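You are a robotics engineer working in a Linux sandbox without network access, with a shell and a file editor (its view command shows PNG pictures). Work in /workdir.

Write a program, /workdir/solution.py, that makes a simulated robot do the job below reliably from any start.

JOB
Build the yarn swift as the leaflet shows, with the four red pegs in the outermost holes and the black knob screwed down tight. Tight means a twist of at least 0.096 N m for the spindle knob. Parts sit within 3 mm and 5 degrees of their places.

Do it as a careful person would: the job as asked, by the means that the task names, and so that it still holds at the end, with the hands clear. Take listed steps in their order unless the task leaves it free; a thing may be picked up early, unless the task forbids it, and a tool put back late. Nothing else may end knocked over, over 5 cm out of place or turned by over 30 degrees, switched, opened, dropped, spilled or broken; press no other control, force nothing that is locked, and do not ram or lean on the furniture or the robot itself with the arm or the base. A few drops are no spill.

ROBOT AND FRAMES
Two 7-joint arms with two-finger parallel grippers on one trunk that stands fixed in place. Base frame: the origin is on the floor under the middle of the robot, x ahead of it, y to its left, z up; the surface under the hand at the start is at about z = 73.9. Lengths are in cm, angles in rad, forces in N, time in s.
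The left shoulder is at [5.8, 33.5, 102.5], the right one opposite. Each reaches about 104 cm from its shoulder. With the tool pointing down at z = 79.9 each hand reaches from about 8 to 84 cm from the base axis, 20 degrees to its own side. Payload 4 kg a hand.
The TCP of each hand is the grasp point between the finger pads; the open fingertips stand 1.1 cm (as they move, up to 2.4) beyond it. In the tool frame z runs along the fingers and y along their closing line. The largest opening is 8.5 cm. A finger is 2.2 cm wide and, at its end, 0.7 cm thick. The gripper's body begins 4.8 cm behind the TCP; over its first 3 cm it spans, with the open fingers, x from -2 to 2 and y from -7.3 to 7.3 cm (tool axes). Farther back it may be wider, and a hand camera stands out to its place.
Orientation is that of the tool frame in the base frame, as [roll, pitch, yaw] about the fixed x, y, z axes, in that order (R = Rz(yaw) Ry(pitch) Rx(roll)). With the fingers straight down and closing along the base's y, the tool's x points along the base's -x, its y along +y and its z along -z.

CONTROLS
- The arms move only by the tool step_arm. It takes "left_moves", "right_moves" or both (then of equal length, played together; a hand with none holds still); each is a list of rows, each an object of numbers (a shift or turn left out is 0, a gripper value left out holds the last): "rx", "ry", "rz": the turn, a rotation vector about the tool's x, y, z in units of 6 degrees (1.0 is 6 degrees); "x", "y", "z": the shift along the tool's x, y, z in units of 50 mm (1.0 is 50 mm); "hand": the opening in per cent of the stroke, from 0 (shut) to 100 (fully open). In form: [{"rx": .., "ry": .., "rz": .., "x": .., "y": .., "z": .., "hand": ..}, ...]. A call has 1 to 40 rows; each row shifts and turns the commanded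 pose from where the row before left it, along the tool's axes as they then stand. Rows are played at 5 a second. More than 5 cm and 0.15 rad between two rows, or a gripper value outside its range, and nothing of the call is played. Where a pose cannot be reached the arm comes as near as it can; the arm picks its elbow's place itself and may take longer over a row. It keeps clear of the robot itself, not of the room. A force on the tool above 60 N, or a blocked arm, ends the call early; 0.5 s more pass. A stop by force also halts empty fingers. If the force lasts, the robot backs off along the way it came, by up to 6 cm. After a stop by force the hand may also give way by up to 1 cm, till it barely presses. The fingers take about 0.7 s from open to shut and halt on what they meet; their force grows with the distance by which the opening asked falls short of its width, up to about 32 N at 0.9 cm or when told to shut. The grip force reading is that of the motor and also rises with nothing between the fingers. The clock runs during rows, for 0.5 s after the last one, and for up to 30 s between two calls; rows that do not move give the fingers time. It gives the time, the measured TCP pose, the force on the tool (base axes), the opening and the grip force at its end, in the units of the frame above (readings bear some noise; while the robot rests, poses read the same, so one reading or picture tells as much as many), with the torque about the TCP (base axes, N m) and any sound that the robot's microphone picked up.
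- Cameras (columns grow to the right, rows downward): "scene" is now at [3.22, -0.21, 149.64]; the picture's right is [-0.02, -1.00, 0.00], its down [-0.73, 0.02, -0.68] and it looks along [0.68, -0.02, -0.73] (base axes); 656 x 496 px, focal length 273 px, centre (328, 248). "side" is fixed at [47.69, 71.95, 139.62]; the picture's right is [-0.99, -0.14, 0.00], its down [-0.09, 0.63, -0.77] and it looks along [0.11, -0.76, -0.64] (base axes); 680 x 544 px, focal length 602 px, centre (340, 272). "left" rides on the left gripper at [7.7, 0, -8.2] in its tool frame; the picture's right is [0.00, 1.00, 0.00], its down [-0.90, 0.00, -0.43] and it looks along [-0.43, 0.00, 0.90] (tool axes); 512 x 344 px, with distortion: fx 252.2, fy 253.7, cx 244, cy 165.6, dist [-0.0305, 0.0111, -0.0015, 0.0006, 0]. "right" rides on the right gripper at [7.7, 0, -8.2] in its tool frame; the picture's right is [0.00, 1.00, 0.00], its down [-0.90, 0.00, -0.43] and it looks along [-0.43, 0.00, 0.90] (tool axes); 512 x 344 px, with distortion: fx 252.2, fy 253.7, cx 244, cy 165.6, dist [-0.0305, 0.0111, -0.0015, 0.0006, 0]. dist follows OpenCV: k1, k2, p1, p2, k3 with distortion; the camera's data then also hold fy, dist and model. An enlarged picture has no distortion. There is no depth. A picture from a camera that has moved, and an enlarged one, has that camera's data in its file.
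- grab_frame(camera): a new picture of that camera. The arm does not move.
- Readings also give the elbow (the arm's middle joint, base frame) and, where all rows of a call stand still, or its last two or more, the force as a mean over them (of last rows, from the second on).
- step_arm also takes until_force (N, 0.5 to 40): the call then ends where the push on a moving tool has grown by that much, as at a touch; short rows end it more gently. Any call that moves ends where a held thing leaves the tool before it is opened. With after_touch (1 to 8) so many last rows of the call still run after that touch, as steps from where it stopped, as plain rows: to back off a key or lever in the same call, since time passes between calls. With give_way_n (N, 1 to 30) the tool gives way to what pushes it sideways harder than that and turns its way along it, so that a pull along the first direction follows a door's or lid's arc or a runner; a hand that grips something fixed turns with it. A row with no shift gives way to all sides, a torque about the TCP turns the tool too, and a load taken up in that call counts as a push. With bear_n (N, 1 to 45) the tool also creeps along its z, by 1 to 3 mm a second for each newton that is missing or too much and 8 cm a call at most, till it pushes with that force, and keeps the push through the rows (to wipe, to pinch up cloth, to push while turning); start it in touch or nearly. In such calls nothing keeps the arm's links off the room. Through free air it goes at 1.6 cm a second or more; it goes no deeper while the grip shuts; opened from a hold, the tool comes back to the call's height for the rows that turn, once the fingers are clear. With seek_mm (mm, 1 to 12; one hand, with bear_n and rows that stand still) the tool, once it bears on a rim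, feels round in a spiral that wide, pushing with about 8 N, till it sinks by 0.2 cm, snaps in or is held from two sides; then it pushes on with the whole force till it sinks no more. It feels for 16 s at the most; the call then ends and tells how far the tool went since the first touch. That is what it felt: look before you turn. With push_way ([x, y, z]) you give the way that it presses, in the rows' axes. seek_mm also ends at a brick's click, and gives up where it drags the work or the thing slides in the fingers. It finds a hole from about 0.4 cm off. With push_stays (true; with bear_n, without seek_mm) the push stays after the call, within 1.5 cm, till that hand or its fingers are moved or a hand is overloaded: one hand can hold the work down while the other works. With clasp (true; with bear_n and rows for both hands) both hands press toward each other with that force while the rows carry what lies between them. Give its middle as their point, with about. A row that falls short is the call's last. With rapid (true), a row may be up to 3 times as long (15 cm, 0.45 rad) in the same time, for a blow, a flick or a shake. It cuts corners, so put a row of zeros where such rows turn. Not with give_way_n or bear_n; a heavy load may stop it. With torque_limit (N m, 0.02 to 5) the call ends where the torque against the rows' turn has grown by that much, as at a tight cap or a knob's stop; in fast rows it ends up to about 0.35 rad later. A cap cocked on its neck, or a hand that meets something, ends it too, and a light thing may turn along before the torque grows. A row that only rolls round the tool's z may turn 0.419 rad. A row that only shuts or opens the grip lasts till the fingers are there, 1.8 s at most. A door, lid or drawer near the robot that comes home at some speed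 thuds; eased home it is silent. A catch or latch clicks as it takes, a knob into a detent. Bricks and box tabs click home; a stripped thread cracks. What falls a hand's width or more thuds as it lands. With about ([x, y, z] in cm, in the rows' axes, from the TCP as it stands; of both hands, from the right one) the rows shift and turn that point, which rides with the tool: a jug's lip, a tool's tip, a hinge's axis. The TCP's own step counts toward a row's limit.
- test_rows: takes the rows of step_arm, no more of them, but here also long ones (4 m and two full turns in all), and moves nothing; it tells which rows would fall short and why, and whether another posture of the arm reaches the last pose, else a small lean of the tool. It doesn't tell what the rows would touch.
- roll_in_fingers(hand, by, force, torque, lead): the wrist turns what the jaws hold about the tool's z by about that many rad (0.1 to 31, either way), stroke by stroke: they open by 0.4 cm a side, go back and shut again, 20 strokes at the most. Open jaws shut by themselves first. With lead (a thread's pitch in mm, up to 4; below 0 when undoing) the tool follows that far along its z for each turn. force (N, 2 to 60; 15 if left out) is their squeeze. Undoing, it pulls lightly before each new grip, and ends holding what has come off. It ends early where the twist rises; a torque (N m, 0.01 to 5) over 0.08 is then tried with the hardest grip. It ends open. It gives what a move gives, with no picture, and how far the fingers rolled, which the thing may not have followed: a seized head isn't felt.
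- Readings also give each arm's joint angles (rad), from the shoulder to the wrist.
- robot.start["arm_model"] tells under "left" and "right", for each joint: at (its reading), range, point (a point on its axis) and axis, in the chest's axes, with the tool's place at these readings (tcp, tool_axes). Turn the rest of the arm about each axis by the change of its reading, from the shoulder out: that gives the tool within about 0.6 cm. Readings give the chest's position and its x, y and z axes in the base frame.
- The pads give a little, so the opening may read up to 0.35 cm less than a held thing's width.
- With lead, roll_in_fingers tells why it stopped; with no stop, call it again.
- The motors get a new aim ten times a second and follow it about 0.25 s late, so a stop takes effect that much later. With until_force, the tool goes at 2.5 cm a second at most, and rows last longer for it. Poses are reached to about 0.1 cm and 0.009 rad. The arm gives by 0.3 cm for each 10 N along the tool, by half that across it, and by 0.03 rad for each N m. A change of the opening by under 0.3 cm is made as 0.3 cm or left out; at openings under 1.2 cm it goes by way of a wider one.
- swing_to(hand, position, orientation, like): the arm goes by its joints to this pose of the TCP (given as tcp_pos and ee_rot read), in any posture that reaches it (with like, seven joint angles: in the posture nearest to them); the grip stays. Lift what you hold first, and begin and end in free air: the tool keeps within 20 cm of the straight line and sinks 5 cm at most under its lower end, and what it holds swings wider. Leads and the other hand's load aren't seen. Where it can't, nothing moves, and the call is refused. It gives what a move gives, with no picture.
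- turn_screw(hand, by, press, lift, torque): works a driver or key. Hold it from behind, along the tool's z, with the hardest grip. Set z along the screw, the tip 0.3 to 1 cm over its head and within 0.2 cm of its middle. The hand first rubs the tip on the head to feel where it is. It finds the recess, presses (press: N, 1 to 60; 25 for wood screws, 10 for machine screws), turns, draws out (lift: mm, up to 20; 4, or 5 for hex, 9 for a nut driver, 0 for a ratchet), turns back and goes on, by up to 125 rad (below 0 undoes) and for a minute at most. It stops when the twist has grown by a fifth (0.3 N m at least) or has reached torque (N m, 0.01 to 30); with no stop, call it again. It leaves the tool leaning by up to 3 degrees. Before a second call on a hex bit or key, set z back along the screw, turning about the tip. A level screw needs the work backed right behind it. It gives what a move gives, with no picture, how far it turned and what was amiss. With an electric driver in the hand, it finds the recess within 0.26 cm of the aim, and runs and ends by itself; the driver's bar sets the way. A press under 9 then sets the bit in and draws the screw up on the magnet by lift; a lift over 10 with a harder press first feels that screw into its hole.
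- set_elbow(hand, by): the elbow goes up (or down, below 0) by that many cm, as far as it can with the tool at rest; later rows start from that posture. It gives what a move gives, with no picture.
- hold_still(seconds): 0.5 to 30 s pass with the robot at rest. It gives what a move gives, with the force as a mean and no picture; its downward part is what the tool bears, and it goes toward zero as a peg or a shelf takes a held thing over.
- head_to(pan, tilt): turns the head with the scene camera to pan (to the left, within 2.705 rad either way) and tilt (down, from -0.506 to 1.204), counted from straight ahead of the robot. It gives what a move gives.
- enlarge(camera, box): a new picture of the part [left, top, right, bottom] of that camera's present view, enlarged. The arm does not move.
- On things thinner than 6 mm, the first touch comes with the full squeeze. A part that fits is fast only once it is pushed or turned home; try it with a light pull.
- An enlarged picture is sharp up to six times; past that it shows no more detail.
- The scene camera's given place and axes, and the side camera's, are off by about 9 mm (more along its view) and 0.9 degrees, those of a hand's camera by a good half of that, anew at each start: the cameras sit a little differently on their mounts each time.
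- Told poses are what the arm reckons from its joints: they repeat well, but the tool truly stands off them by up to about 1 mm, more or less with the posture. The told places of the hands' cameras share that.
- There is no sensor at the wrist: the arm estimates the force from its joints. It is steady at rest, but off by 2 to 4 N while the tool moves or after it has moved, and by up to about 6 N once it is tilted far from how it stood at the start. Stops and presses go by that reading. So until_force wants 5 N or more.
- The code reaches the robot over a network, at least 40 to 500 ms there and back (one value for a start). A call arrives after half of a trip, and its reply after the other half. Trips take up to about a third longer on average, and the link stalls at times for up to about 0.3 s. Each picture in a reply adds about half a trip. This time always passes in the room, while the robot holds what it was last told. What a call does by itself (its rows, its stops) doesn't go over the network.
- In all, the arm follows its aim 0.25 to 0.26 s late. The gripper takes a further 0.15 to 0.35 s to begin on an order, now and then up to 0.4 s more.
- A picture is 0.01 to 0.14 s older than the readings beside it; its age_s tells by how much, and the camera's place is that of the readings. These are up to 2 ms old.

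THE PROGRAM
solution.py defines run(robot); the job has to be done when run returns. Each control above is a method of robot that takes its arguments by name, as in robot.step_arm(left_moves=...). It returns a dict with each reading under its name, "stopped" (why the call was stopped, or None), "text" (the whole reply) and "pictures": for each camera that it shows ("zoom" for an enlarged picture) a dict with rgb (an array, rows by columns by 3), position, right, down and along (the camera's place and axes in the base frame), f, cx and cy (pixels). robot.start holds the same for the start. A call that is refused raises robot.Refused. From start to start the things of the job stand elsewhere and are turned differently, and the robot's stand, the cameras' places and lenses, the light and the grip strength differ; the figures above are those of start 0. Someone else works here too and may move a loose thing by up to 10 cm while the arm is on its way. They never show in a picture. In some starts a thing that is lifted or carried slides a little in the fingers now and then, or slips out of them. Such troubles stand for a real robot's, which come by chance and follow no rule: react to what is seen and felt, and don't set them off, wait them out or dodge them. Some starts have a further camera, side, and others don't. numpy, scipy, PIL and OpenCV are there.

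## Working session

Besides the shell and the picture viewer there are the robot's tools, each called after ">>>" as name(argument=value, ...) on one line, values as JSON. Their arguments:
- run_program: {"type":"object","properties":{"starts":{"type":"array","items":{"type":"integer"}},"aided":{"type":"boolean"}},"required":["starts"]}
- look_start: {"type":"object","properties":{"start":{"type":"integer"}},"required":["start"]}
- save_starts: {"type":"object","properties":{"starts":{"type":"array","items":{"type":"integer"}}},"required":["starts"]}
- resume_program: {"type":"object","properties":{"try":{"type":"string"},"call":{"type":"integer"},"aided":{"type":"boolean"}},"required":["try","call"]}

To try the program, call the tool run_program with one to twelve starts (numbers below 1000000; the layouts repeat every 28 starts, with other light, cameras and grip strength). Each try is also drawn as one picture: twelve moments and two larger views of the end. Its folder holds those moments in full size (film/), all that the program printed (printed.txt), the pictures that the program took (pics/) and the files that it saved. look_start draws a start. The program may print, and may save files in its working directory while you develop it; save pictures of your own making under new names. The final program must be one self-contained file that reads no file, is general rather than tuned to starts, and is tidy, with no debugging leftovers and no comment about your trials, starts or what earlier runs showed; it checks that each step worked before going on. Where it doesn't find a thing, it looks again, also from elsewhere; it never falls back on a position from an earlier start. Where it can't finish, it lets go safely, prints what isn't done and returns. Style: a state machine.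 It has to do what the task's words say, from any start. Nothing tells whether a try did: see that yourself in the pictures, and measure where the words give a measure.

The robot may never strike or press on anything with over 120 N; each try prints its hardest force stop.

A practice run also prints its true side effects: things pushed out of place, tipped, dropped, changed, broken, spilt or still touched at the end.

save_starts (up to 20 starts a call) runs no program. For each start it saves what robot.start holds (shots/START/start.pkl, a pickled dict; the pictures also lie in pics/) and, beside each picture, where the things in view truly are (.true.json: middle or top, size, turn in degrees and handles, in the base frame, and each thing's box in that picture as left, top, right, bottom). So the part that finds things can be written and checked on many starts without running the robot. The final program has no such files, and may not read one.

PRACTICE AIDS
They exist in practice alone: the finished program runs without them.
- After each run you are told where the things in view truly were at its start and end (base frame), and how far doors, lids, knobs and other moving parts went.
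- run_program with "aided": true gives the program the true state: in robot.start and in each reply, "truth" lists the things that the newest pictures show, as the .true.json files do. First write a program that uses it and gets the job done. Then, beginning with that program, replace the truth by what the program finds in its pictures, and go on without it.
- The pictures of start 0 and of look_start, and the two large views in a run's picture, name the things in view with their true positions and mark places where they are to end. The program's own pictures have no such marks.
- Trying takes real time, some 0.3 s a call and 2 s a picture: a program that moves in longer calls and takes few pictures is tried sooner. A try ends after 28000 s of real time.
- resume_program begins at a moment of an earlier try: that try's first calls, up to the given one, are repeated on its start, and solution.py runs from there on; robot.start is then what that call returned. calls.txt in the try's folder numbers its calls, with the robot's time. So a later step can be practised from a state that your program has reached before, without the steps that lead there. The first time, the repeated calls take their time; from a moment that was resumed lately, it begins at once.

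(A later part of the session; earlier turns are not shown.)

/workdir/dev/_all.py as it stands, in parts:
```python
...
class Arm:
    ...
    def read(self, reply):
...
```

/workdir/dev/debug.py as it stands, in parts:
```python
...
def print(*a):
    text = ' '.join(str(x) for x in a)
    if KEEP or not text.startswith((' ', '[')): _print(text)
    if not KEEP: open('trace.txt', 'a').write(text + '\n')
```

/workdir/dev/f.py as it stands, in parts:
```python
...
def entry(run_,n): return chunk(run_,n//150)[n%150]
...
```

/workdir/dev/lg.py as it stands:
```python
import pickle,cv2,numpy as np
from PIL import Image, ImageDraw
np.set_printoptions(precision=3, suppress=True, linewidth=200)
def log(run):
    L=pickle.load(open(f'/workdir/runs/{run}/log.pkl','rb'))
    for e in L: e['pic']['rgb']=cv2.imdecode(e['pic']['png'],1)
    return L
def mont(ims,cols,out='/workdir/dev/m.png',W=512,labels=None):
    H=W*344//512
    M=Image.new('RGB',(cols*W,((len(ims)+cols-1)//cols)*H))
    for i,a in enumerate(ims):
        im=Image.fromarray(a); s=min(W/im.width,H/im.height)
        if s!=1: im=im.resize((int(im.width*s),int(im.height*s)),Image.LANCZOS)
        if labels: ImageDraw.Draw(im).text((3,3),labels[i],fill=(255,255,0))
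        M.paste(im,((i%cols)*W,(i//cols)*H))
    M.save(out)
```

```bash
cd /workdir; cat dev/mk.sh dev/ed.py dev/debug.py dev/res.py dev/f.py dev/tt.py; ls; ls dev; ls runs 2>/dev/null | tail
```

```text
#!/bin/sh
# mk.sh [dev [extra files]] : builds solution.py
cd /workdir; cat src/[a-y]_*.py > solution.py
if [ "$1" = dev ]; then shift; cat dev/debug.py "$@" >> solution.py; fi
python3 -m py_compile solution.py && wc -l solution.py
def sub(p,a,b,n=1):
    p=p if '/' in p else __import__('glob').glob(f'/workdir/src/{p}_*.py')[0]
    s=open(p).read(); assert s.count(a)>=1 and (n==0 or s.count(a)==n),(p,s.count(a),a); open(p,'w').write(s.replace(a,b))


# ================================================================ DEV ONLY
import pickle, time, sys
np.set_printoptions(precision=2, suppress=True, linewidth=200)
class Rec:
    def __init__(s, robot):
        s.r, s.start, s.Refused, s.log, s.truth, s.t = robot, robot.start, robot.Refused, [], robot.start.get('truth', []), 0
        s.keep('start', {}, robot.start)
    def keep(s, name, kw, reply):
        q = dict(reply)
        q['pictures'] = {} if KEEP or name not in ('start', 'enlarge') else {k: {**{a: b for a, b in p.items() if a != 'rgb'}, 'png': cv2.imencode('.png', p['rgb'])[1]} for k, p in reply.get('pictures', {}).items()}
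        s.log.append((name, kw, q))
    def __getattr__(s, name):
        def call(**kw):
            try: reply = getattr(s.r, name)(**kw)
            except s.Refused as x:
                s.log.append((name, kw, {'refused': str(x), 'text': ''})); raise
            s.keep(name, kw, reply); s.t = reply.get('time_s', s.t)
            if reply.get('pictures'): s.truth = reply.get('truth', [])
            n = len(s.log) - 1
            if name == 'test_rows':
                if 'every row' not in reply['text']: print(f'   [{n}] test_rows:', reply['text'][:130].replace('\n', ' / '))
            elif reply.get('stopped') or 'heard' in reply.get('text', '') or name == 'roll_in_fingers':
                side = 'left' if 'left_moves' in kw or kw.get('hand') == 'left' else 'right'
                print(f'   [{n}] {name} t={s.t}', (reply.get('stopped') or '')[:90], [l for l in reply['text'].split('\n') if l.startswith(('heard', 'fingers rolled'))], reply.get(side + '_tcp_pos'), reply.get(side + '_wrist_force'), reply.get(side + '_width'))
            return reply
        return call
REC = None
FITS = []
LASTQ = []
_fit = fit
_vi, _fi = View.__init__, Fingers.__init__
def _v(s, p, c): _vi(s, p, c); s.n = len(REC.log) - 1
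def _f(s, t, o): _fi(s, t, o); s.args = (t, float(o))
View.__init__, Fingers.__init__ = _v, _f
def fit(part, views, shift, tilt=(0, 0, 0), axes=np.eye(3), about=None, hidden_by=(), tries=3):
    args = (shift, tilt, axes, about, hidden_by, tries)
    r = _fit(part, views, *args)
    who = sys._getframe(1).f_code.co_name
    if who == 'settle': who = sys._getframe(2).f_code.co_name
    ts = [t for t in REC.truth if part.kind in t['name']]
    out, e = '', 0
    if ts:
        t = min(ts, key=lambda t: length(r.middle - t['centre'])); e = length(r.middle - t["centre"])
        out = f'err {r.middle - t["centre"]} tilt {np.degrees(np.arccos(min(1, r.axis[2]))):.1f}/{t["tilt"]}'
        if isinstance(r, Bar): out += f' dyaw {np.degrees(nearest(r.heading - t["yaw"] * DEG, 0, np.pi)):.1f}'
    P = lambda p: (p.kind, p.pose.copy(), p.scale) if isinstance(p, Part) else ('fingers', *p.args)
    FITS.append(dict(n=len(REC.log) - 1, who=who, part=P(part), res=P(r), q=r.quality, shift=shift, tilt=tilt, axes=axes, about=about, hid=[P(h) for h in hidden_by], tries=tries, truth=REC.truth,
                     views=[(v.n, v.told.copy(), v.camera.name, v.camera.error.copy(), [P(h) for h in v.hidden_by]) for v in views]))
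    LASTQ.append(r.quality)
    quiet = (who in ('identify', 'fit_whole_bar') and r.quality < 0.55) or (who in ('confirm', 'follow', 'calibrate_arm', 'fit_whole_bar') and r.quality > 0.75 and (e < 0.6 or who != 'confirm'))
    if not quiet:
        print(f'   [{len(REC.log) - 1}] #{len(FITS) - 1} {who} {views[0].camera.name[0]} {part.kind} q{r.quality:.2f} moved {r.middle - part.middle} {out}')
    return r
KEEP = False
STATES = []
def traced(cls, name):
    f = getattr(cls, name)
    def g(self, *a):
        if name.upper() in State.__members__:
            print(f'[{len(REC.log) - 1}] t={REC.t} {name.upper()} {self.name} {self.arm.side}' + (f' spot {self.spot.place} axis {self.spot.axis}' if self.spot else ''))
            if self.calibrated and name != 'insert' and not KEEP:
                STATES.append((len(REC.log) - 1, name, plain(dict(scene=self.scene, name=self.name, spot=self.spot, arm=self.arms.index(self.arm), head=self.head.error, arms=[(a.camera.error, a.load, a.mount) for a in self.arms]))))
        r = f(self, *a)
        if name == 'best_grasp': print(f'   grasp {r[0].side} {r[1].place} h{np.degrees(r[1].heading - r[0].inward(r[1].place)):.0f} l{np.degrees(r[1].lean):.0f}')
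        if name == 'best_placing': print(f'   placing {r.place} h{np.degrees(r.heading - self.arm.inward(r.place)):.0f} l{np.degrees(r.lean):.0f}')
        if name == 'post_watcher': d = r.mouth - r.camera.told[:3, 3]; print(f'   watcher {length(d):.0f} cm, {np.degrees(nearest(bearing(d) - self.arm.stance.heading - np.pi / 2, 0, np.pi)):.0f} deg')
        if name == 'follow':
            h = a[0].stance.heading
            print(f'   [{len(REC.log) - 1}] #{len(FITS) - 1} way {r @ turn(UP * h)} tcpz {a[0].stance.place[2]} mouthz {self.mouth[2]:.2f} tip {np.degrees(tipping(a[0].held.axis, h)):.1f} q{np.array(LASTQ[-1 - isinstance(self.base, Bar):])}')
        if name == 'calibrate_arm': print(f'   => q{r.quality:.2f} scale {r.scale:.3f} err {a[0].camera.error[:3, 3]} {np.degrees(turn_vector(a[0].camera.error[:3, :3]))}', [(round(t['size'][0] / 42, 3), r.middle - t['centre']) for t in REC.truth if r.kind in t['name']])
        if name == 'height_over_seat': print(f'   => height over seat {r:.2f}')
        return r
    setattr(cls, name, g)
def plain(x):
    if isinstance(x, Part): return ('#part', x.kind, x.pose.tolist(), float(x.scale))
    if isinstance(x, (Scene, Tray)): return ('#obj', type(x).__name__, plain(x.__dict__))
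    if isinstance(x, np.ndarray): return ('#arr', x.tolist())
    if isinstance(x, np.generic): return x.item()
    if isinstance(x, dict): return {k: plain(v) for k, v in x.items()}
    return [plain(v) for v in x] if isinstance(x, (list, tuple)) else x
def unplain(x):
    if isinstance(x, tuple):
        if x[0] == '#part': return new_part(x[1], np.array(x[2]), x[3])
        if x[0] == '#arr': return np.array(x[1])
        o = object.__new__(globals()[x[1]])
        if x[1] == 'Scene': o.__init__(None)
        o.__dict__.update(unplain(x[2])); return o
    if isinstance(x, dict): return {k: unplain(v) for k, v in x.items()}
    return [unplain(v) for v in x] if isinstance(x, list) else x
for _n in [s.name.lower() for s in State if s.name != 'END'] + ['best_grasp', 'best_placing', 'post_watcher', 'calibrate_arm', 'height_over_seat']: traced(Builder, _n)
traced(Watcher, 'follow')
RESUME = None
def run(robot):
    global REC, B
    if RESUME:
        robot.start.setdefault('pictures', {}).update({k: {**p, 'rgb': np.zeros(p['shape'], np.uint8)} for k, p in RESUME[2].items()})
    REC = Rec(robot)
    try:
        B = Builder(REC)
        if RESUME:
            d = unplain(RESUME[1]); B.scene, B.name, B.spot, B.arm, B.head.error, B.calibrated = d['scene'], d['name'], d['spot'], B.arms[d['arm']], d['head'], True
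            for a, (a.camera.error, a.load, a.mount) in zip(B.arms, d['arms']): a.read(robot.start)
            B.head.look()
            B.calibrate = lambda: State[RESUME[0].upper()]
        if 'prelude' in globals(): prelude(B)
        B.run()
    except Exception:
        import traceback; print(traceback.format_exc())
    finally:
        if not KEEP:
            pickle.dump(STATES, open('states.pkl', 'wb')); pickle.dump(FITS, open('fits.pkl', 'wb'))
            for i in range(0, len(REC.log), 150): pickle.dump(REC.log[i:i + 150], open(f'log{i // 150:02d}.pkl', 'wb'))
_print = print
def print(*a):
    text = ' '.join(str(x) for x in a)
    if KEEP or not text.startswith((' ', '[')): _print(text)
    if not KEEP: open('trace.txt', 'a').write(text + '\n')
"""res.py RUN CALL [state]: writes dev/_resume.py, to be appended by mk.sh dev dev/_resume.py"""
import sys,pickle,cv2,numpy as np
d=f'/workdir/runs/{sys.argv[1]}'; n=int(sys.argv[2])
S=[s for s in pickle.load(open(d+'/states.pkl','rb')) if s[0]==n and s[1] in (sys.argv[3:] or [s[1]])][0]
P={k:{**{a:np.asarray(p[a]).tolist() for a in('position','right','down','along','f','cx','cy')},'shape':cv2.imdecode(p['png'],1).shape} for k,p in pickle.load(open(d+'/log00.pkl','rb'))[0][2]['pictures'].items() if k!='zoom'}
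open('/workdir/dev/_resume.py','w').write(f'RESUME = {(S[1],S[2],P)!r}\n'); print(S[:2])
"""f.py RUN ids...: draws the recorded fits (a trailing r: refit with the present source). exec me for cases()/redo()."""
exec(open('/workdir/dev/h.py').read()); np.set_printoptions(precision=2)
import functools
@functools.lru_cache(3)
def chunk(run_,k): return pickle.load(open(f'/workdir/runs/{run_}/log{k:02d}.pkl','rb'))
def entry(run_,n): return chunk(run_,n//150)[n%150]
def thing(p): return Fingers(*p[1:]) if p[0]=='fingers' else new_part(*p)
def cases(*pats): return [dict(c,run=d.split('/')[-2],id=i) for r in pats for d in sorted(glob.glob(f'/workdir/runs/{r}/fits.pkl')) for i,c in enumerate(pickle.load(open(d,'rb')))]
def unpack(c):
    vs=[]
    for n,told,name,err,fing in c['views']:
        pic=entry(c['run'],n)[2]['pictures']['zoom']
        vs.append(View({**pic,'rgb':cv2.imdecode(pic['png'],1)},types.SimpleNamespace(name=name,error=err,hidden_by=[thing(a) for a in fing]))); vs[-1].told=told
    return thing(c['part']),vs,[thing(h) for h in c['hid']]
def redo(c,**k):
    p,vs,hid=unpack(c); a=dict(shift=c['shift'],tilt=c['tilt'],axes=c['axes'],about=c['about'],hidden_by=hid,tries=c['tries']); a.update(k)
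    return fit(p,vs,**a)
def show(cs,again=False,cols=3,W=640,last=False,**k):
    ims=[];lb=[]
    for c in cs:
        p,vs,hid=unpack(c); r=redo(c,**k) if again else thing(c['res'])
        for v in vs[-1:] if last else vs: ims.append(draw(v,[r],hid,k=2 if W>700 else 1)); lb.append(f"{c['run']} #{c['id']} [{c['n']}] {c['who']} {r.kind} q{r.quality or c['q']:.2f}")
    mont(ims,min(cols,len(ims)),W=W,labels=lb)
if sys.argv[0].endswith('/f.py'):
    C=cases(sys.argv[1]); show([C[int(x)] for x in sys.argv[2:] if x.isdigit()],'r' in sys.argv,last='l' in sys.argv)
"""tt.py RUN FROM TO [names]: tcp, force and truth per call"""
import sys,pickle,glob,numpy as np
L=[e for f in sorted(glob.glob(f'/workdir/runs/{sys.argv[1]}/log*.pkl')) for e in pickle.load(open(f,'rb'))]
names=sys.argv[4:] or ['peg','arm']
last=None
for i in range(int(sys.argv[2]),min(len(L),int(sys.argv[3])+1)):
    n,kw,q=L[i]
    side='left' if 'left_moves' in kw or 'left' in (kw.get('hand'),kw.get('camera')) else 'right'
    if n=='test_rows': continue
    print(i,n,side[0],q.get('time_s'),q.get(side+'_tcp_pos'),q.get(side+'_wrist_force'),q.get(side+'_width'),(q.get('stopped') or '')[:60],list(q.get('pictures',{})),[l for l in q['text'].split('\n') if 'heard' in l])
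    T=[(t['name'],t['centre'],t['yaw'],t['tilt']) for t in q.get('truth',[]) if any(k in t['name'] for k in names)]
    if T and T!=last:
        for t in T: print('       ',*t)
        last=T
__pycache__
dev
pics
runs
shots
solution.py
src
start0
_all.py
base.py
cal_010_start1.pkl
cal_010_start10.pkl
cal_010_start12.pkl
cal_010_start13.pkl
cal_010_start2.pkl
cal_010_start7.pkl
cal_012_start11.pkl
cal_012_start14.pkl
cal_012_start15.pkl
cal_012_start16.pkl
cal_012_start17.pkl
cal_012_start19.pkl
cal_012_start3.pkl
cal_012_start4.pkl
cal_012_start5.pkl
cal_012_start6.pkl
cal_012_start8.pkl
cal_012_start9.pkl
cal_013_start0.pkl
cal_013_start3.pkl
cal_013_start8.pkl
debug.py
e1.py
e10.py
e2.py
e3.py
e4.py
e5.py
e6.py
e7.py
e8.py
e9.py
ed.py
f.py
fits_016_start3.pkl
fits_016_start9.pkl
gv.py
h.py
lay.py
lg.py
list.py
m.png
m0.png
m1.png
mk.sh
mont.py
p1.py
pic.py
r1.py
res.py
resid.py
src_016
src_old
t1.py
t10.py
t11.py
t2.py
t3.py
t4.py
t5.py
t6.py
t7.py
t8.py
t9.py
tt.py
v1.py
v2.py
v3.py
x1.py
016_start3
016_start9
017_start0
018_start0
019_start0
020_start0
021_start0
021_start14
021_start3
021_start9
```

```bash
cd /workdir && grep -n "INSERT\|way \[\|insert:\|verify:\|line_up:\|height over" runs/021_start14/trace.txt | cut -c1-140 | head -150
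```

```text
34:   [82] #41 way [ 0.02 -0.01 -1.26] tcpz 85.86 mouthz 81.97 tip -0.4 q[0.92]
35:   [84] #42 way [-0.02  0.02 -0.59] tcpz 85.21 mouthz 81.97 tip -0.1 q[0.97]
36:[84] t=112.1 INSERT collar right
37:   [86] #43 way [-0.02  0.02 -0.39] tcpz 84.99 mouthz 81.97 tip 0.1 q[0.94]
38:   [88] #44 way [ 0.08  0.02 -0.19] tcpz 84.81 mouthz 81.97 tip 0.1 q[0.94]
39:   [90] #45 way [-0.01  0.01 -0.19] tcpz 84.82 mouthz 81.97 tip 0.2 q[0.93]
40:   [92] #46 way [-0.01  0.02  0.01] tcpz 84.61 mouthz 81.97 tip 0.2 q[0.92]
41:   [94] #47 way [-0.01 -0.07  0.21] tcpz 84.41 mouthz 81.97 tip 0.1 q[0.95]
42:   [96] #48 way [-0.   -0.07  0.38] tcpz 84.24 mouthz 81.97 tip 0.1 q[0.95]
43:   [98] #49 way [-0.   -0.05  0.5 ] tcpz 84.11 mouthz 81.97 tip 0.1 q[0.94]
48:   => height over seat 0.00
64:   [139] #64 way [ 0.03  0.02 -1.31] tcpz 85.92 mouthz 82.01 tip -0.0 q[0.97]
65:   [141] #65 way [ 0.05  0.02 -0.61] tcpz 85.21 mouthz 82.01 tip 0.2 q[0.99]
66:[141] t=175.8 INSERT pale left
67:   [143] #66 way [-0.03 -0.07 -0.35] tcpz 84.95 mouthz 82.01 tip 0.2 q[0.97]
68:   [145] #67 way [-0.   -0.02 -0.18] tcpz 84.75 mouthz 82.01 tip 0.2 q[0.93]
69:   [147] #68 way [-0.03  0.   -0.02] tcpz 84.63 mouthz 82.01 tip 0.1 q[0.96]
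70:   [149] #69 way [0.02 0.02 0.23] tcpz 84.36 mouthz 82.01 tip 0.1 q[0.95]
71:   [151] #70 way [0.05 0.04 0.39] tcpz 84.21 mouthz 82.01 tip 0.4 q[0.95]
72:   [153] #71 way [0.02 0.05 0.5 ] tcpz 84.1 mouthz 82.01 tip 0.3 q[0.94]
77:   => height over seat -0.06
94:   [196] #86 way [ 0.    0.02 -1.14] tcpz 84.93 mouthz 81.09 tip -0.2 q[0.95]
95:   [198] #87 way [ 0.06 -0.02 -0.67] tcpz 84.45 mouthz 81.09 tip -0.2 q[0.94]
96:[198] t=240.8 INSERT dark right
97:   [200] #88 way [-0.01 -0.06 -0.44] tcpz 84.22 mouthz 81.09 tip -0.0 q[0.97]
98:   [202] #89 way [-0.03 -0.01 -0.26] tcpz 84.02 mouthz 81.09 tip -0.0 q[0.96]
99:   [204] #90 way [-0.02  0.06 -0.04] tcpz 83.83 mouthz 81.09 tip -0.2 q[0.96]
100:   [206] #91 way [ 0.04 -0.06 -0.07] tcpz 83.87 mouthz 81.09 tip -0.2 q[0.93]
101:   [208] #92 way [-0.04  0.   -0.04] tcpz 83.84 mouthz 81.09 tip 0.1 q[0.96]
102:   [210] #93 way [ 0.02 -0.02  0.17] tcpz 83.61 mouthz 81.09 tip 0.1 q[0.95]
103:   [212] #94 way [-0.01  0.    0.31] tcpz 83.46 mouthz 81.09 tip 0.1 q[0.95]
104:   [214] #95 way [ 0.01 -0.01  0.52] tcpz 83.25 mouthz 81.09 tip 0.0 q[0.96]
109:   => height over seat -0.08
128:   [258] #110 way [ 0.09 -0.03 -1.2 ] tcpz 86.91 mouthz 81.98 tip 0.4 q[0.96]
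129:   [260] #111 way [-0.01 -0.   -0.64] tcpz 86.35 mouthz 81.98 tip -0.1 q[0.95]
130:[260] t=308.0 INSERT knob right
131:   [262] #112 way [-0.    0.   -0.44] tcpz 86.15 mouthz 81.98 tip 0.1 q[0.93]
132:   [264] #113 way [-0.    0.01 -0.26] tcpz 85.95 mouthz 81.98 tip -0.1 q[0.93]
133:   [266] #114 way [ 0.    0.   -0.04] tcpz 85.76 mouthz 81.98 tip 0.1 q[0.87]
134:   [268] #115 way [0.   0.02 0.16] tcpz 85.57 mouthz 81.98 tip 0.1 q[0.9]
135:   [270] #116 way [0.04 0.04 0.4 ] tcpz 85.31 mouthz 81.98 tip 0.6 q[0.93]
136:   [272] #117 way [0.01 0.01 0.64] tcpz 85.1 mouthz 81.98 tip 0.7 q[0.88]
141:   => height over seat 0.00
157:   => height over seat -0.73
176:   [343] #141 way [ 0.05 -0.   -1.23] tcpz 86.39 mouthz 80.52 tip 0.0 q[0.97 0.97]
177:   [345] #143 way [ 0.01  0.01 -0.6 ] tcpz 85.78 mouthz 80.52 tip -0.2 q[0.98 0.97]
178:[345] t=603.0 INSERT peg 1 left
179:   [347] #145 way [ 0.03  0.02 -0.46] tcpz 85.55 mouthz 80.52 tip -0.3 q[0.98 0.8 ]
180:   [349] #147 way [-0.06 -0.02 -0.21] tcpz 85.37 mouthz 80.53 tip -0.3 q[0.97 0.86]
181:   [351] #149 way [ 0.03  0.01 -0.2 ] tcpz 85.35 mouthz 80.52 tip -0.3 q[0.97 0.83]
182:   [353] #151 way [ 0.04 -0.01 -0.08] tcpz 85.24 mouthz 80.53 tip -0.4 q[0.97 0.95]
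183:   [355] #153 way [-0.02  0.03  0.15] tcpz 85.0 mouthz 80.53 tip -0.4 q[0.96 0.96]
184:   [357] #155 way [-0.02  0.06  0.36] tcpz 84.79 mouthz 80.52 tip -0.4 q[0.96 0.95]
185:   [359] #157 way [-0.03  0.07  0.56] tcpz 84.61 mouthz 80.52 tip -0.7 q[0.95 0.95]
186:   [361] #159 way [-0.04  0.05  0.75] tcpz 84.41 mouthz 80.52 tip -1.1 q[0.95 0.94]
187:   [363] #161 way [-0.02  0.05  0.95] tcpz 84.22 mouthz 80.53 tip -0.3 q[0.96 0.94]
188:   [365] #163 way [0.01 0.05 1.27] tcpz 83.96 mouthz 80.52 tip -0.1 q[0.94 0.97]
193:   => height over seat 0.03
211:   [406] #178 way [ 0.07  0.02 -1.36] tcpz 86.62 mouthz 80.54 tip -0.5 q[0.99 0.96]
212:   [408] #180 way [-0.01 -0.03 -0.56] tcpz 85.82 mouthz 80.53 tip -0.4 q[0.98 0.92]
213:[408] t=674.3 INSERT peg 2 left
214:   [410] #182 way [ 0.02  0.04 -0.33] tcpz 85.59 mouthz 80.53 tip -0.3 q[0.99 0.94]
215:   [412] #184 way [-0.01  0.04 -0.22] tcpz 85.45 mouthz 80.53 tip -0.4 q[0.99 0.81]
216:   [414] #186 way [-0.02 -0.08 -0.01] tcpz 85.27 mouthz 80.53 tip -0.2 q[1.   0.95]
217:   [416] #188 way [ 0.    0.03 -0.  ] tcpz 85.25 mouthz 80.53 tip -0.3 q[1.   0.89]
218:   [418] #190 way [0.02 0.01 0.18] tcpz 85.04 mouthz 80.53 tip -0.1 q[1.   0.95]
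219:   [420] #192 way [0.03 0.03 0.38] tcpz 84.85 mouthz 80.53 tip 0.2 q[0.99 0.93]
220:   [422] #194 way [0.02 0.02 0.58] tcpz 84.64 mouthz 80.53 tip -0.1 q[1.   0.94]
221:   [424] #196 way [0.01 0.02 0.78] tcpz 84.46 mouthz 80.53 tip -0.2 q[1.   0.99]
222:   [426] #198 way [0.02 0.   0.97] tcpz 84.29 mouthz 80.53 tip 0.1 q[0.99 0.88]
223:   [428] #200 way [ 0.03 -0.01  1.22] tcpz 84.06 mouthz 80.53 tip 0.6 q[1.   0.92]
228:   => height over seat 0.01
245:   [471] #215 way [ 0.01 -0.01 -1.26] tcpz 86.46 mouthz 80.49 tip -0.0 q[0.97 0.97]
246:   [473] #217 way [ 0.05  0.03 -0.59] tcpz 85.77 mouthz 80.48 tip 0.2 q[0.95 0.96]
247:[473] t=744.7 INSERT peg 3 left
248:   [475] #219 way [-0.02 -0.01 -0.41] tcpz 85.61 mouthz 80.48 tip 0.1 q[0.96 0.87]
249:   [477] #221 way [ 0.    0.03 -0.2 ] tcpz 85.37 mouthz 80.48 tip 0.4 q[0.95 0.85]
250:   [479] #223 way [0.01 0.02 0.  ] tcpz 85.21 mouthz 80.48 tip 0.4 q[0.96 0.96]
251:   [481] #225 way [-0.01 -0.06  0.19] tcpz 85.01 mouthz 80.47 tip 0.2 q[0.96 0.93]
252:   [483] #227 way [ 0.04 -0.01  0.43] tcpz 84.75 mouthz 80.48 tip 0.6 q[0.95 0.93]
253:   [485] #229 way [-0.03 -0.12  0.65] tcpz 84.53 mouthz 80.46 tip 0.3 q[0.96 0.93]
254:   [487] #231 way [ 0.02 -0.04  0.8 ] tcpz 84.38 mouthz 80.46 tip 0.7 q[0.96 0.98]
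255:   [489] #233 way [-0.01 -0.09  0.96] tcpz 84.21 mouthz 80.45 tip 0.5 q[0.95 0.95]
256:   [491] #235 way [ 0.02 -0.04  1.12] tcpz 84.0 mouthz 80.45 tip 0.7 q[0.96 0.96]
261:   => height over seat 0.00
277:   [533] #250 way [ 0.09 -0.04 -1.29] tcpz 86.6 mouthz 80.42 tip -0.9 q[0.95 0.88]
278:   [535] #252 way [ 0.03  0.01 -0.64] tcpz 85.92 mouthz 80.42 tip 0.0 q[0.96 0.87]
279:[535] t=817.9 INSERT peg 4 left
280:   [537] #254 way [ 0.03  0.   -0.42] tcpz 85.72 mouthz 80.42 tip 0.0 q[0.96 0.88]
281:   [539] #256 way [-0.05 -0.03 -0.2 ] tcpz 85.53 mouthz 80.42 tip -0.0 q[0.96 0.87]
282:   [541] #258 way [ 0.03  0.04 -0.19] tcpz 85.52 mouthz 80.42 tip 0.0 q[0.96 0.87]
283:   [543] #260 way [ 0.02  0.05 -0.19] tcpz 85.53 mouthz 80.42 tip -0.0 q[0.96 0.87]
284:   [545] #262 way [-0.04 -0.04 -0.2 ] tcpz 85.54 mouthz 80.42 tip 0.0 q[0.97 0.87]
285:   [547] #264 way [-0.04 -0.04 -0.2 ] tcpz 85.53 mouthz 80.41 tip -0.0 q[0.97 0.87]
286:   [549] #266 way [ 0.04  0.01 -0.19] tcpz 85.54 mouthz 80.42 tip 0.0 q[0.97 0.87]
287:   [551] #268 way [0.03 0.   0.09] tcpz 85.27 mouthz 80.41 tip -0.2 q[0.95 0.97]
288:   [553] #270 way [ 0.02 -0.02  0.28] tcpz 85.05 mouthz 80.42 tip -0.1 q[0.96 0.96]
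289:   [555] #272 way [ 0.03 -0.03  0.46] tcpz 84.91 mouthz 80.46 tip -0.1 q[0.96 0.96]
290:   [557] #274 way [-0.   -0.04  0.65] tcpz 84.68 mouthz 80.42 tip 0.0 q[0.97 0.96]
291:   [559] #276 way [-0.01  0.    0.86] tcpz 84.47 mouthz 80.42 tip 0.0 q[0.95 0.94]
292:   [561] #278 way [ 0.01 -0.04  1.04] tcpz 84.31 mouthz 80.41 tip 0.0 q[0.94 0.97]
293:   [563] #280 way [ 0.04 -0.04  1.16] tcpz 84.11 mouthz 80.35 tip 0.2 q[0.96 0.96]
298:   => height over seat 0.13
```

```bash
cd /workdir && awk '/LINE_UP peg [34]/{f=1} f' runs/021_start9/trace.txt | cut -c1-150 | head -120
```

```text
[687] t=1102.5 LINE_UP peg 3 left
   placing [84.45 34.57 82.82] h-21 l-22
   [696] #306 __init__ r dark q0.93 moved [ 0.03  0.22 -0.05] err [ 0.01  0.21 -0.  ] tilt 0.4/0 dyaw 0.2
   watcher 67 cm, -0 deg
   [698] #307 measure l peg q0.81 moved [0.06 0.04 0.03] err [ 0.01  0.07 -0.04] tilt 0.6/0
   [698] #308 measure l dark q0.97 moved [ 0.05 -0.12 -0.04] err [ 0.06  0.08 -0.04] tilt 0.4/0 dyaw 0.2
   [700] #310 way [ 0.07  0.   -1.24] tcpz 85.14 mouthz 79.17 tip -0.4 q[0.92 0.91]
   [702] #312 way [-0.06  0.   -0.64] tcpz 84.54 mouthz 79.17 tip -0.3 q[0.92 0.78]
[702] t=1121.9 INSERT peg 3 left
   [704] #314 way [-0.04 -0.03 -0.47] tcpz 84.37 mouthz 79.16 tip -0.0 q[0.92 0.8 ]
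   [706] #316 way [ 0.05  0.04 -0.25] tcpz 84.12 mouthz 79.16 tip -0.1 q[0.9  0.79]
   [708] #318 way [-0.05 -0.03 -0.25] tcpz 84.14 mouthz 79.16 tip -0.1 q[0.92 0.78]
   [710] #320 follow r peg q0.72 moved [-0.01  0.01  0.01] err [0.03 0.08 0.02] tilt 0.4/0
   [710] #320 way [ 0.04  0.   -0.24] tcpz 84.12 mouthz 79.16 tip -0.1 q[0.9  0.72]
   [712] #322 way [-0.06 -0.02 -0.03] tcpz 83.96 mouthz 79.16 tip -0.1 q[0.93 0.82]
   [714] #324 way [ 0.04 -0.01 -0.02] tcpz 83.89 mouthz 79.16 tip -0.1 q[0.92 0.81]
   [716] #326 way [0.05 0.   0.18] tcpz 83.7 mouthz 79.16 tip -0.0 q[0.92 0.82]
   [718] #328 way [0.05 0.01 0.39] tcpz 83.49 mouthz 79.16 tip -0.1 q[0.91 0.87]
   [720] #330 way [0.04 0.   0.61] tcpz 83.31 mouthz 79.16 tip -0.1 q[0.9 0.9]
   [722] #332 way [0.03 0.01 0.79] tcpz 83.09 mouthz 79.16 tip -0.1 q[0.9  0.85]
   [724] #334 way [0.03 0.01 0.99] tcpz 82.92 mouthz 79.15 tip -0.1 q[0.93 0.91]
   [726] #336 way [0.02 0.02 1.17] tcpz 82.7 mouthz 79.14 tip -0.1 q[0.93 0.92]
   [728] #338 way [ 0.01 -0.02  1.2 ] tcpz 82.59 mouthz 79.07 tip -0.1 q[0.91 0.88]
[729] t=1148.5 VERIFY peg 3 left
   [733] #339 __init__ r dark q0.92 moved [ 0.05  0.25 -0.07] err [-0.06  0.24 -0.01] tilt 0.4/0 dyaw -0.0
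   watcher 67 cm, -0 deg
   [734] #340 height_over_seat r peg q0.95 moved [0.02 0.05 0.05] err [0.02 0.11 0.08] tilt 0.4/0
   => height over seat 0.05
[734] t=1150.4 SURVEY peg 3 left
   [741] #342 find_cross s pale q0.99 moved [0.11 0.07 0.04] err [ 0.1  -0.04 -0.01] tilt 0.1/0 dyaw -0.3
   [745] #346 confirm s peg q0.91 moved [ 0.02  0.01 -0.02] err [ 0.81  0.44 -0.66] tilt 0.0/0
[745] t=1163.2 CHOOSE peg 3 left
[745] t=1163.2 FETCH peg 4 left
   grasp left [76.91 44.17 78.04] h31 l-15
   [750] #347 sight l peg q0.88 moved [-0.73 -0.5   0.59] err [ 0.05 -0.07 -0.05] tilt 0.0/0
   grasp left [76.18 43.67 78.63] h32 l-15
   [755] #348 sight l peg q0.89 moved [ 0.03  0.02 -0.02] err [ 0.09 -0.05 -0.08] tilt 0.0/0
[757] t=1184.5 LINE_UP peg 4 left
   placing [51.17 15.44 82.73] h2 l-15
   [764] #349 __init__ r dark q0.92 moved [ 0.25  0.35 -0.06] err [ 0.14  0.34 -0.  ] tilt 0.8/0 dyaw -0.3
   watcher 46 cm, 10 deg
   [766] #350 measure l peg q0.63 moved [-0.08  0.04 -0.02] err [ 0.04  0.04 -0.04] tilt 0.8/0
   [766] #351 measure l dark q0.94 moved [-0.03 -0.41  0.02] err [ 0.1  -0.07  0.02] tilt 0.8/0 dyaw -0.0
   [768] #353 way [ 0.    0.04 -1.27] tcpz 85.19 mouthz 79.16 tip -0.1 q[0.95 1.  ]
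   [770] #355 way [ 0.03 -0.02 -0.57] tcpz 84.51 mouthz 79.16 tip -0.2 q[0.94 0.95]
[770] t=1202.4 INSERT peg 4 left
   [772] #357 way [ 0.03  0.01 -0.38] tcpz 84.3 mouthz 79.16 tip -0.1 q[0.93 0.91]
   [774] #359 way [ 0.05 -0.03 -0.2 ] tcpz 84.1 mouthz 79.15 tip 0.0 q[0.93 0.84]
   [776] #361 way [ 0.05 -0.02 -0.2 ] tcpz 84.1 mouthz 79.15 tip 0.0 q[0.93 0.87]
   [778] #363 way [-0.08  0.03 -0.2 ] tcpz 84.1 mouthz 79.15 tip -0.1 q[0.93 0.82]
   [780] #365 way [ 0.05 -0.03 -0.2 ] tcpz 84.1 mouthz 79.15 tip 0.2 q[0.92 0.83]
   [782] #367 way [ 0.05 -0.03 -0.19] tcpz 84.1 mouthz 79.15 tip 0.1 q[0.93 0.86]
   [784] #369 way [-0.11  0.01 -0.19] tcpz 84.1 mouthz 79.15 tip -0.4 q[0.91 0.84]
   [786] #371 way [ 0.01  0.05 -0.2 ] tcpz 84.11 mouthz 79.15 tip -0.2 q[0.93 0.86]
   [788] #373 way [0.02 0.05 0.  ] tcpz 83.91 mouthz 79.14 tip -0.3 q[0.92 0.98]
   [790] #375 way [ 0.05 -0.06  0.01] tcpz 83.89 mouthz 79.14 tip 0.0 q[0.94 1.  ]
   [792] #377 way [-0.07 -0.    0.  ] tcpz 83.9 mouthz 79.14 tip -0.2 q[0.93 0.94]
   [794] #379 way [ 0.02 -0.01  0.  ] tcpz 83.9 mouthz 79.14 tip -0.3 q[0.92 0.98]
   [796] #381 way [ 0.02 -0.    0.05] tcpz 83.69 mouthz 78.98 tip -0.4 q[0.93 0.98]
[797] t=1232.4 LINE_UP peg 4 left
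   placing [51.16 15.44 82.74] h2 l-15
   [803] #382 __init__ r dark q0.95 moved [ 0.26  0.23 -0.05] err [0.15 0.21 0.01] tilt 0.7/0 dyaw -0.7
   watcher 38 cm, 20 deg
   [805] #383 measure l peg q0.69 moved [-0.07  0.07  0.08] err [ 0.08 -0.01  0.05] tilt 0.4/1
   [805] #384 measure l dark q0.94 moved [-0.04 -0.23  0.02] err [ 0.11 -0.01  0.03] tilt 0.7/0 dyaw -0.0
   [807] #386 way [ 0.03 -0.03 -1.17] tcpz 85.09 mouthz 79.14 tip 0.0 q[0.96 0.89]
   [809] #388 way [-0.01 -0.03 -0.62] tcpz 84.55 mouthz 79.13 tip -0.8 q[0.96 0.94]
[809] t=1244.0 INSERT peg 4 left
   [811] #390 way [-0.02  0.02 -0.45] tcpz 84.3 mouthz 79.14 tip -1.2 q[0.96 0.83]
   [813] #392 way [ 0.03  0.03 -0.19] tcpz 84.09 mouthz 79.13 tip -0.7 q[0.96 0.85]
   [815] #394 way [0.03 0.   0.01] tcpz 83.88 mouthz 79.13 tip -0.9 q[0.97 0.97]
   [817] #396 way [0.03 0.02 0.07] tcpz 83.69 mouthz 78.98 tip -0.8 q[0.96 1.  ]
   [819] #398 way [-0.05 -0.05  0.82] tcpz 83.48 mouthz 79.53 tip -0.3 q[0.96 0.94]
   [821] #400 way [-0.04 -0.03  0.72] tcpz 83.29 mouthz 79.23 tip -0.3 q[0.96 0.96]
[822] t=1262.1 LINE_UP peg 4 left
   placing [51.18 15.37 82.77] h2 l-15
   [827] #401 __init__ r dark q0.94 moved [ 0.23  0.2  -0.04] err [0.22 0.19 0.01] tilt 0.8/1 dyaw -0.7
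   watcher 38 cm, 20 deg
   [829] #402 measure l peg q0.63 moved [-0.04 -0.02 -0.02] err [-0.03  0.01 -0.09] tilt 0.6/0
   [829] #403 measure l dark q0.94 moved [-0.   -0.25  0.03] err [ 0.21 -0.06  0.04] tilt 0.8/1 dyaw -0.1
   [831] #405 way [ 0.07 -0.02 -1.27] tcpz 85.37 mouthz 79.34 tip -0.3 q[0.96 0.93]
   [833] #407 way [-0.02 -0.02 -0.59] tcpz 84.67 mouthz 79.34 tip -0.7 q[0.96 0.84]
[833] t=1271.6 INSERT peg 4 left
   [835] #409 way [-0.02 -0.04 -0.42] tcpz 84.46 mouthz 79.34 tip -1.1 q[0.96 0.79]
   [837] #411 way [-0.05  0.08 -0.18] tcpz 84.24 mouthz 79.34 tip -0.8 q[0.96 0.85]
   [839] #413 way [ 0.08  0.01 -0.18] tcpz 84.25 mouthz 79.34 tip -1.0 q[0.95 0.84]
   [841] #415 way [ 0.01 -0.04 -0.18] tcpz 84.29 mouthz 79.34 tip -0.6 q[0.95 0.83]
   [843] #417 way [-0.02  0.03  0.02] tcpz 84.08 mouthz 79.33 tip -0.6 q[0.96 0.94]
   [845] #419 way [ 0.   -0.03  0.07] tcpz 83.86 mouthz 79.18 tip -0.6 q[0.97 0.94]
   [847] #421 way [-0.01 -0.01  0.77] tcpz 83.7 mouthz 79.69 tip -0.1 q[0.95 0.9 ]
   [849] #423 way [-0.01  0.02  0.83] tcpz 83.48 mouthz 79.55 tip -0.2 q[0.97 0.91]
   [851] #425 way [-0.02  0.05  0.84] tcpz 83.29 mouthz 79.35 tip -0.1 q[0.96 1.  ]
insert: the peg 4 does not go in
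[852] t=1296.2 RECOVER peg 4 left
[855] t=1304.2 SET_DOWN peg 4 left spot [65.74 11.34 73.77] axis [0. 0. 1.]
   placing [65.75 11.3  78.55] h0 l-15
   [863] #426 sight l peg q0.72 moved [-0.01  0.13 -0.13] err [0.11 0.04 0.01] tilt 0.3/1
[863] t=1314.1 SURVEY peg 4 left spot [65.74 11.34 73.77] axis [0. 0. 1.]
   [868] #428 find_cross s pale q0.99 moved [0.07 0.06 0.03] err [ 0.06  0.05 -0.02] tilt 0.1/0 dyaw 0.0
   [872] #432 confirm s peg q0.72 moved [-0.05 -0.09  0.05] err [ 0.06 -0.05  0.07] tilt 0.3/1
[872] t=1320.9 CHOOSE peg 4 left spot [65.74 11.34 73.77] axis [0. 0. 1.]
[872] t=1320.9 FETCH peg 4 left
   grasp right [65.73 11.37 78.5 ] h3 l-15
   [878] #433 sight r peg q0.76 moved [-0.12 -0.03 -0.08] err [-0.02  0.01 -0.07] tilt 0.3/1
[880] t=1342.3 LINE_UP peg 4 right
   placing [51.03 15.61 82.79] h-7 l-15
   [889] #434 __init__ l dark q0.88 moved [ 0.14 -0.07  0.12] err [ 0.13 -0.08  0.08] tilt 3.9/4 dyaw 0.3
   watcher 38 cm, -10 deg
   [891] #435 measure r peg q0.80 moved [-0.02  0.    0.07] err [-0.04  0.    0.02] tilt 0.3/1
   [891] #436 measure r dark q0.94 moved [-0.06  0.05  0.02] err [ 0.08 -0.03  0.09] tilt 3.9/4 dyaw -0.1
   [893] #438 way [-0.01 -0.01 -1.22] tcpz 86.64 mouthz 80.67 tip -0.2 q[0.95 0.86]
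   [895] #440 way [ 0.03  0.02 -0.65] tcpz 86.05 mouthz 80.67 tip 0.5 q[0.95 0.93]
[895] t=1361.9 INSERT peg 4 right
   [897] #442 way [ 0.04  0.01 -0.4 ] tcpz 85.82 mouthz 80.67 tip 0.5 q[0.94 0.91]
   [899] #444 way [ 0.05  0.01 -0.22] tcpz 85.64 mouthz 80.67 tip 0.6 q[0.95 0.77]
   [901] #446 way [-0.02 -0.08 -0.04] tcpz 85.42 mouthz 80.65 tip 0.2 q[0.95 0.83]
   [903] #448 way [-0.02  0.05 -0.07] tcpz 85.48 mouthz 80.65 tip 0.1 q[0.94 0.85]
   [905] #450 way [-0.03  0.05 -0.06] tcpz 85.47 mouthz 80.66 tip -0.0 q[0.93 0.87]
   [907] #452 way [-0.   -0.09 -0.04] tcpz 85.45 mouthz 80.66 tip -0.4 q[0.95 0.89]
   [909] #454 way [ 0.03 -0.02  0.01] tcpz 85.41 mouthz 80.66 tip 0.3 q[0.94 0.83]
```

```bash
cd /workdir && cat dev/h.py && python3 - <<'E'
exec(open('/workdir/dev/f.py').read())
for n in (794,796,815,817,819,843,845,847):
    q=entry('021_start9',n)[2]
    print(n,q['left_tcp_pos'])
    for t in q['truth']:
        if 'dark' in t['name'] or 'peg' in t['name']: print('   ',{k:v for k,v in t.items() if k not in('box',)})
E
```

```text
import sys,glob,os,pickle,time,json; sys.path.insert(0,'/workdir/dev')
from lg import *
src=''.join(open(f).read() for f in sorted(glob.glob('/workdir/src/[a-y]_*.py')))
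open('/workdir/dev/_all.py','w').write(src)
exec(compile(src,'/workdir/dev/_all.py','exec'))
def tr(e,k): return [t for t in e['truth'] if k in t['name']]
def tscale(L):
    return [t for e in L for t in e['truth'] if 'arm' in t['name']][0]['size'][0]/42
def tpart(t,k,s):
    c=np.array(t['centre']); c[2]-=t['size'][2]/2
    return new_part(k,pose(c,turn(UP*t['yaw']*DEG)),s)
def draw(view,parts,hidden_by=(),g=0.8,k=1):
    im=(255*(np.clip(view.rgb,0,255)/255)**g).astype(np.uint8)
    if k!=1: im=cv2.resize(im,None,fx=k,fy=k)
    for p in parts:
        E=Edges(p,view,hidden_by)
        if not len(E.points): continue
        E.match(0.06); ok=E.found&(abs(E.errors(p))<2)
        for (u,v),o in zip((E.pixels+.5)*k-.5,ok): cv2.circle(im,(int(round(u*16)),int(round(v*16))),12,(0,255,0) if o else (255,0,255),-1,cv2.LINE_AA,4)
    return im
RUNS=sorted([r.split('/')[-1] for r in glob.glob('/workdir/runs/01[02]_*')], key=lambda s:int(s.split('start')[1]))
def shot_truth(s):
    T={}
    for f in glob.glob(f'/workdir/shots/{s}/pics/*.true.json'):
        for t in json.load(open(f))['things']: T[t['name'],tuple(t['centre'])]=t
    return dict(truth=list(T.values()))
import types
def fit_case(c):
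    vs=[]
    for pic,name,err,fing in c['views']:
        vs.append(View({**pic,'rgb':cv2.imdecode(pic['png'],1)},types.SimpleNamespace(name=name,error=err,hidden_by=[Fingers(*a) for a in fing])))
    return new_part(*c['part']),vs,[new_part(*h) for h in c['hid']]
def terr(r,c):
    ts=[t for t in c['truth'] if r.kind in t['name']]
    return min((r.middle-t['centre'] for t in ts),key=length) if ts else np.full(3,np.nan)
def cases(*runs): return [dict(c,run=r,id=i) for r in runs for i,c in enumerate(pickle.load(open(f'/workdir/dev/fits_{r}.pkl','rb')))]Traceback (most recent call last):
  File "<stdin>", line 4, in <module>
KeyError: 'left_tcp_pos'
```

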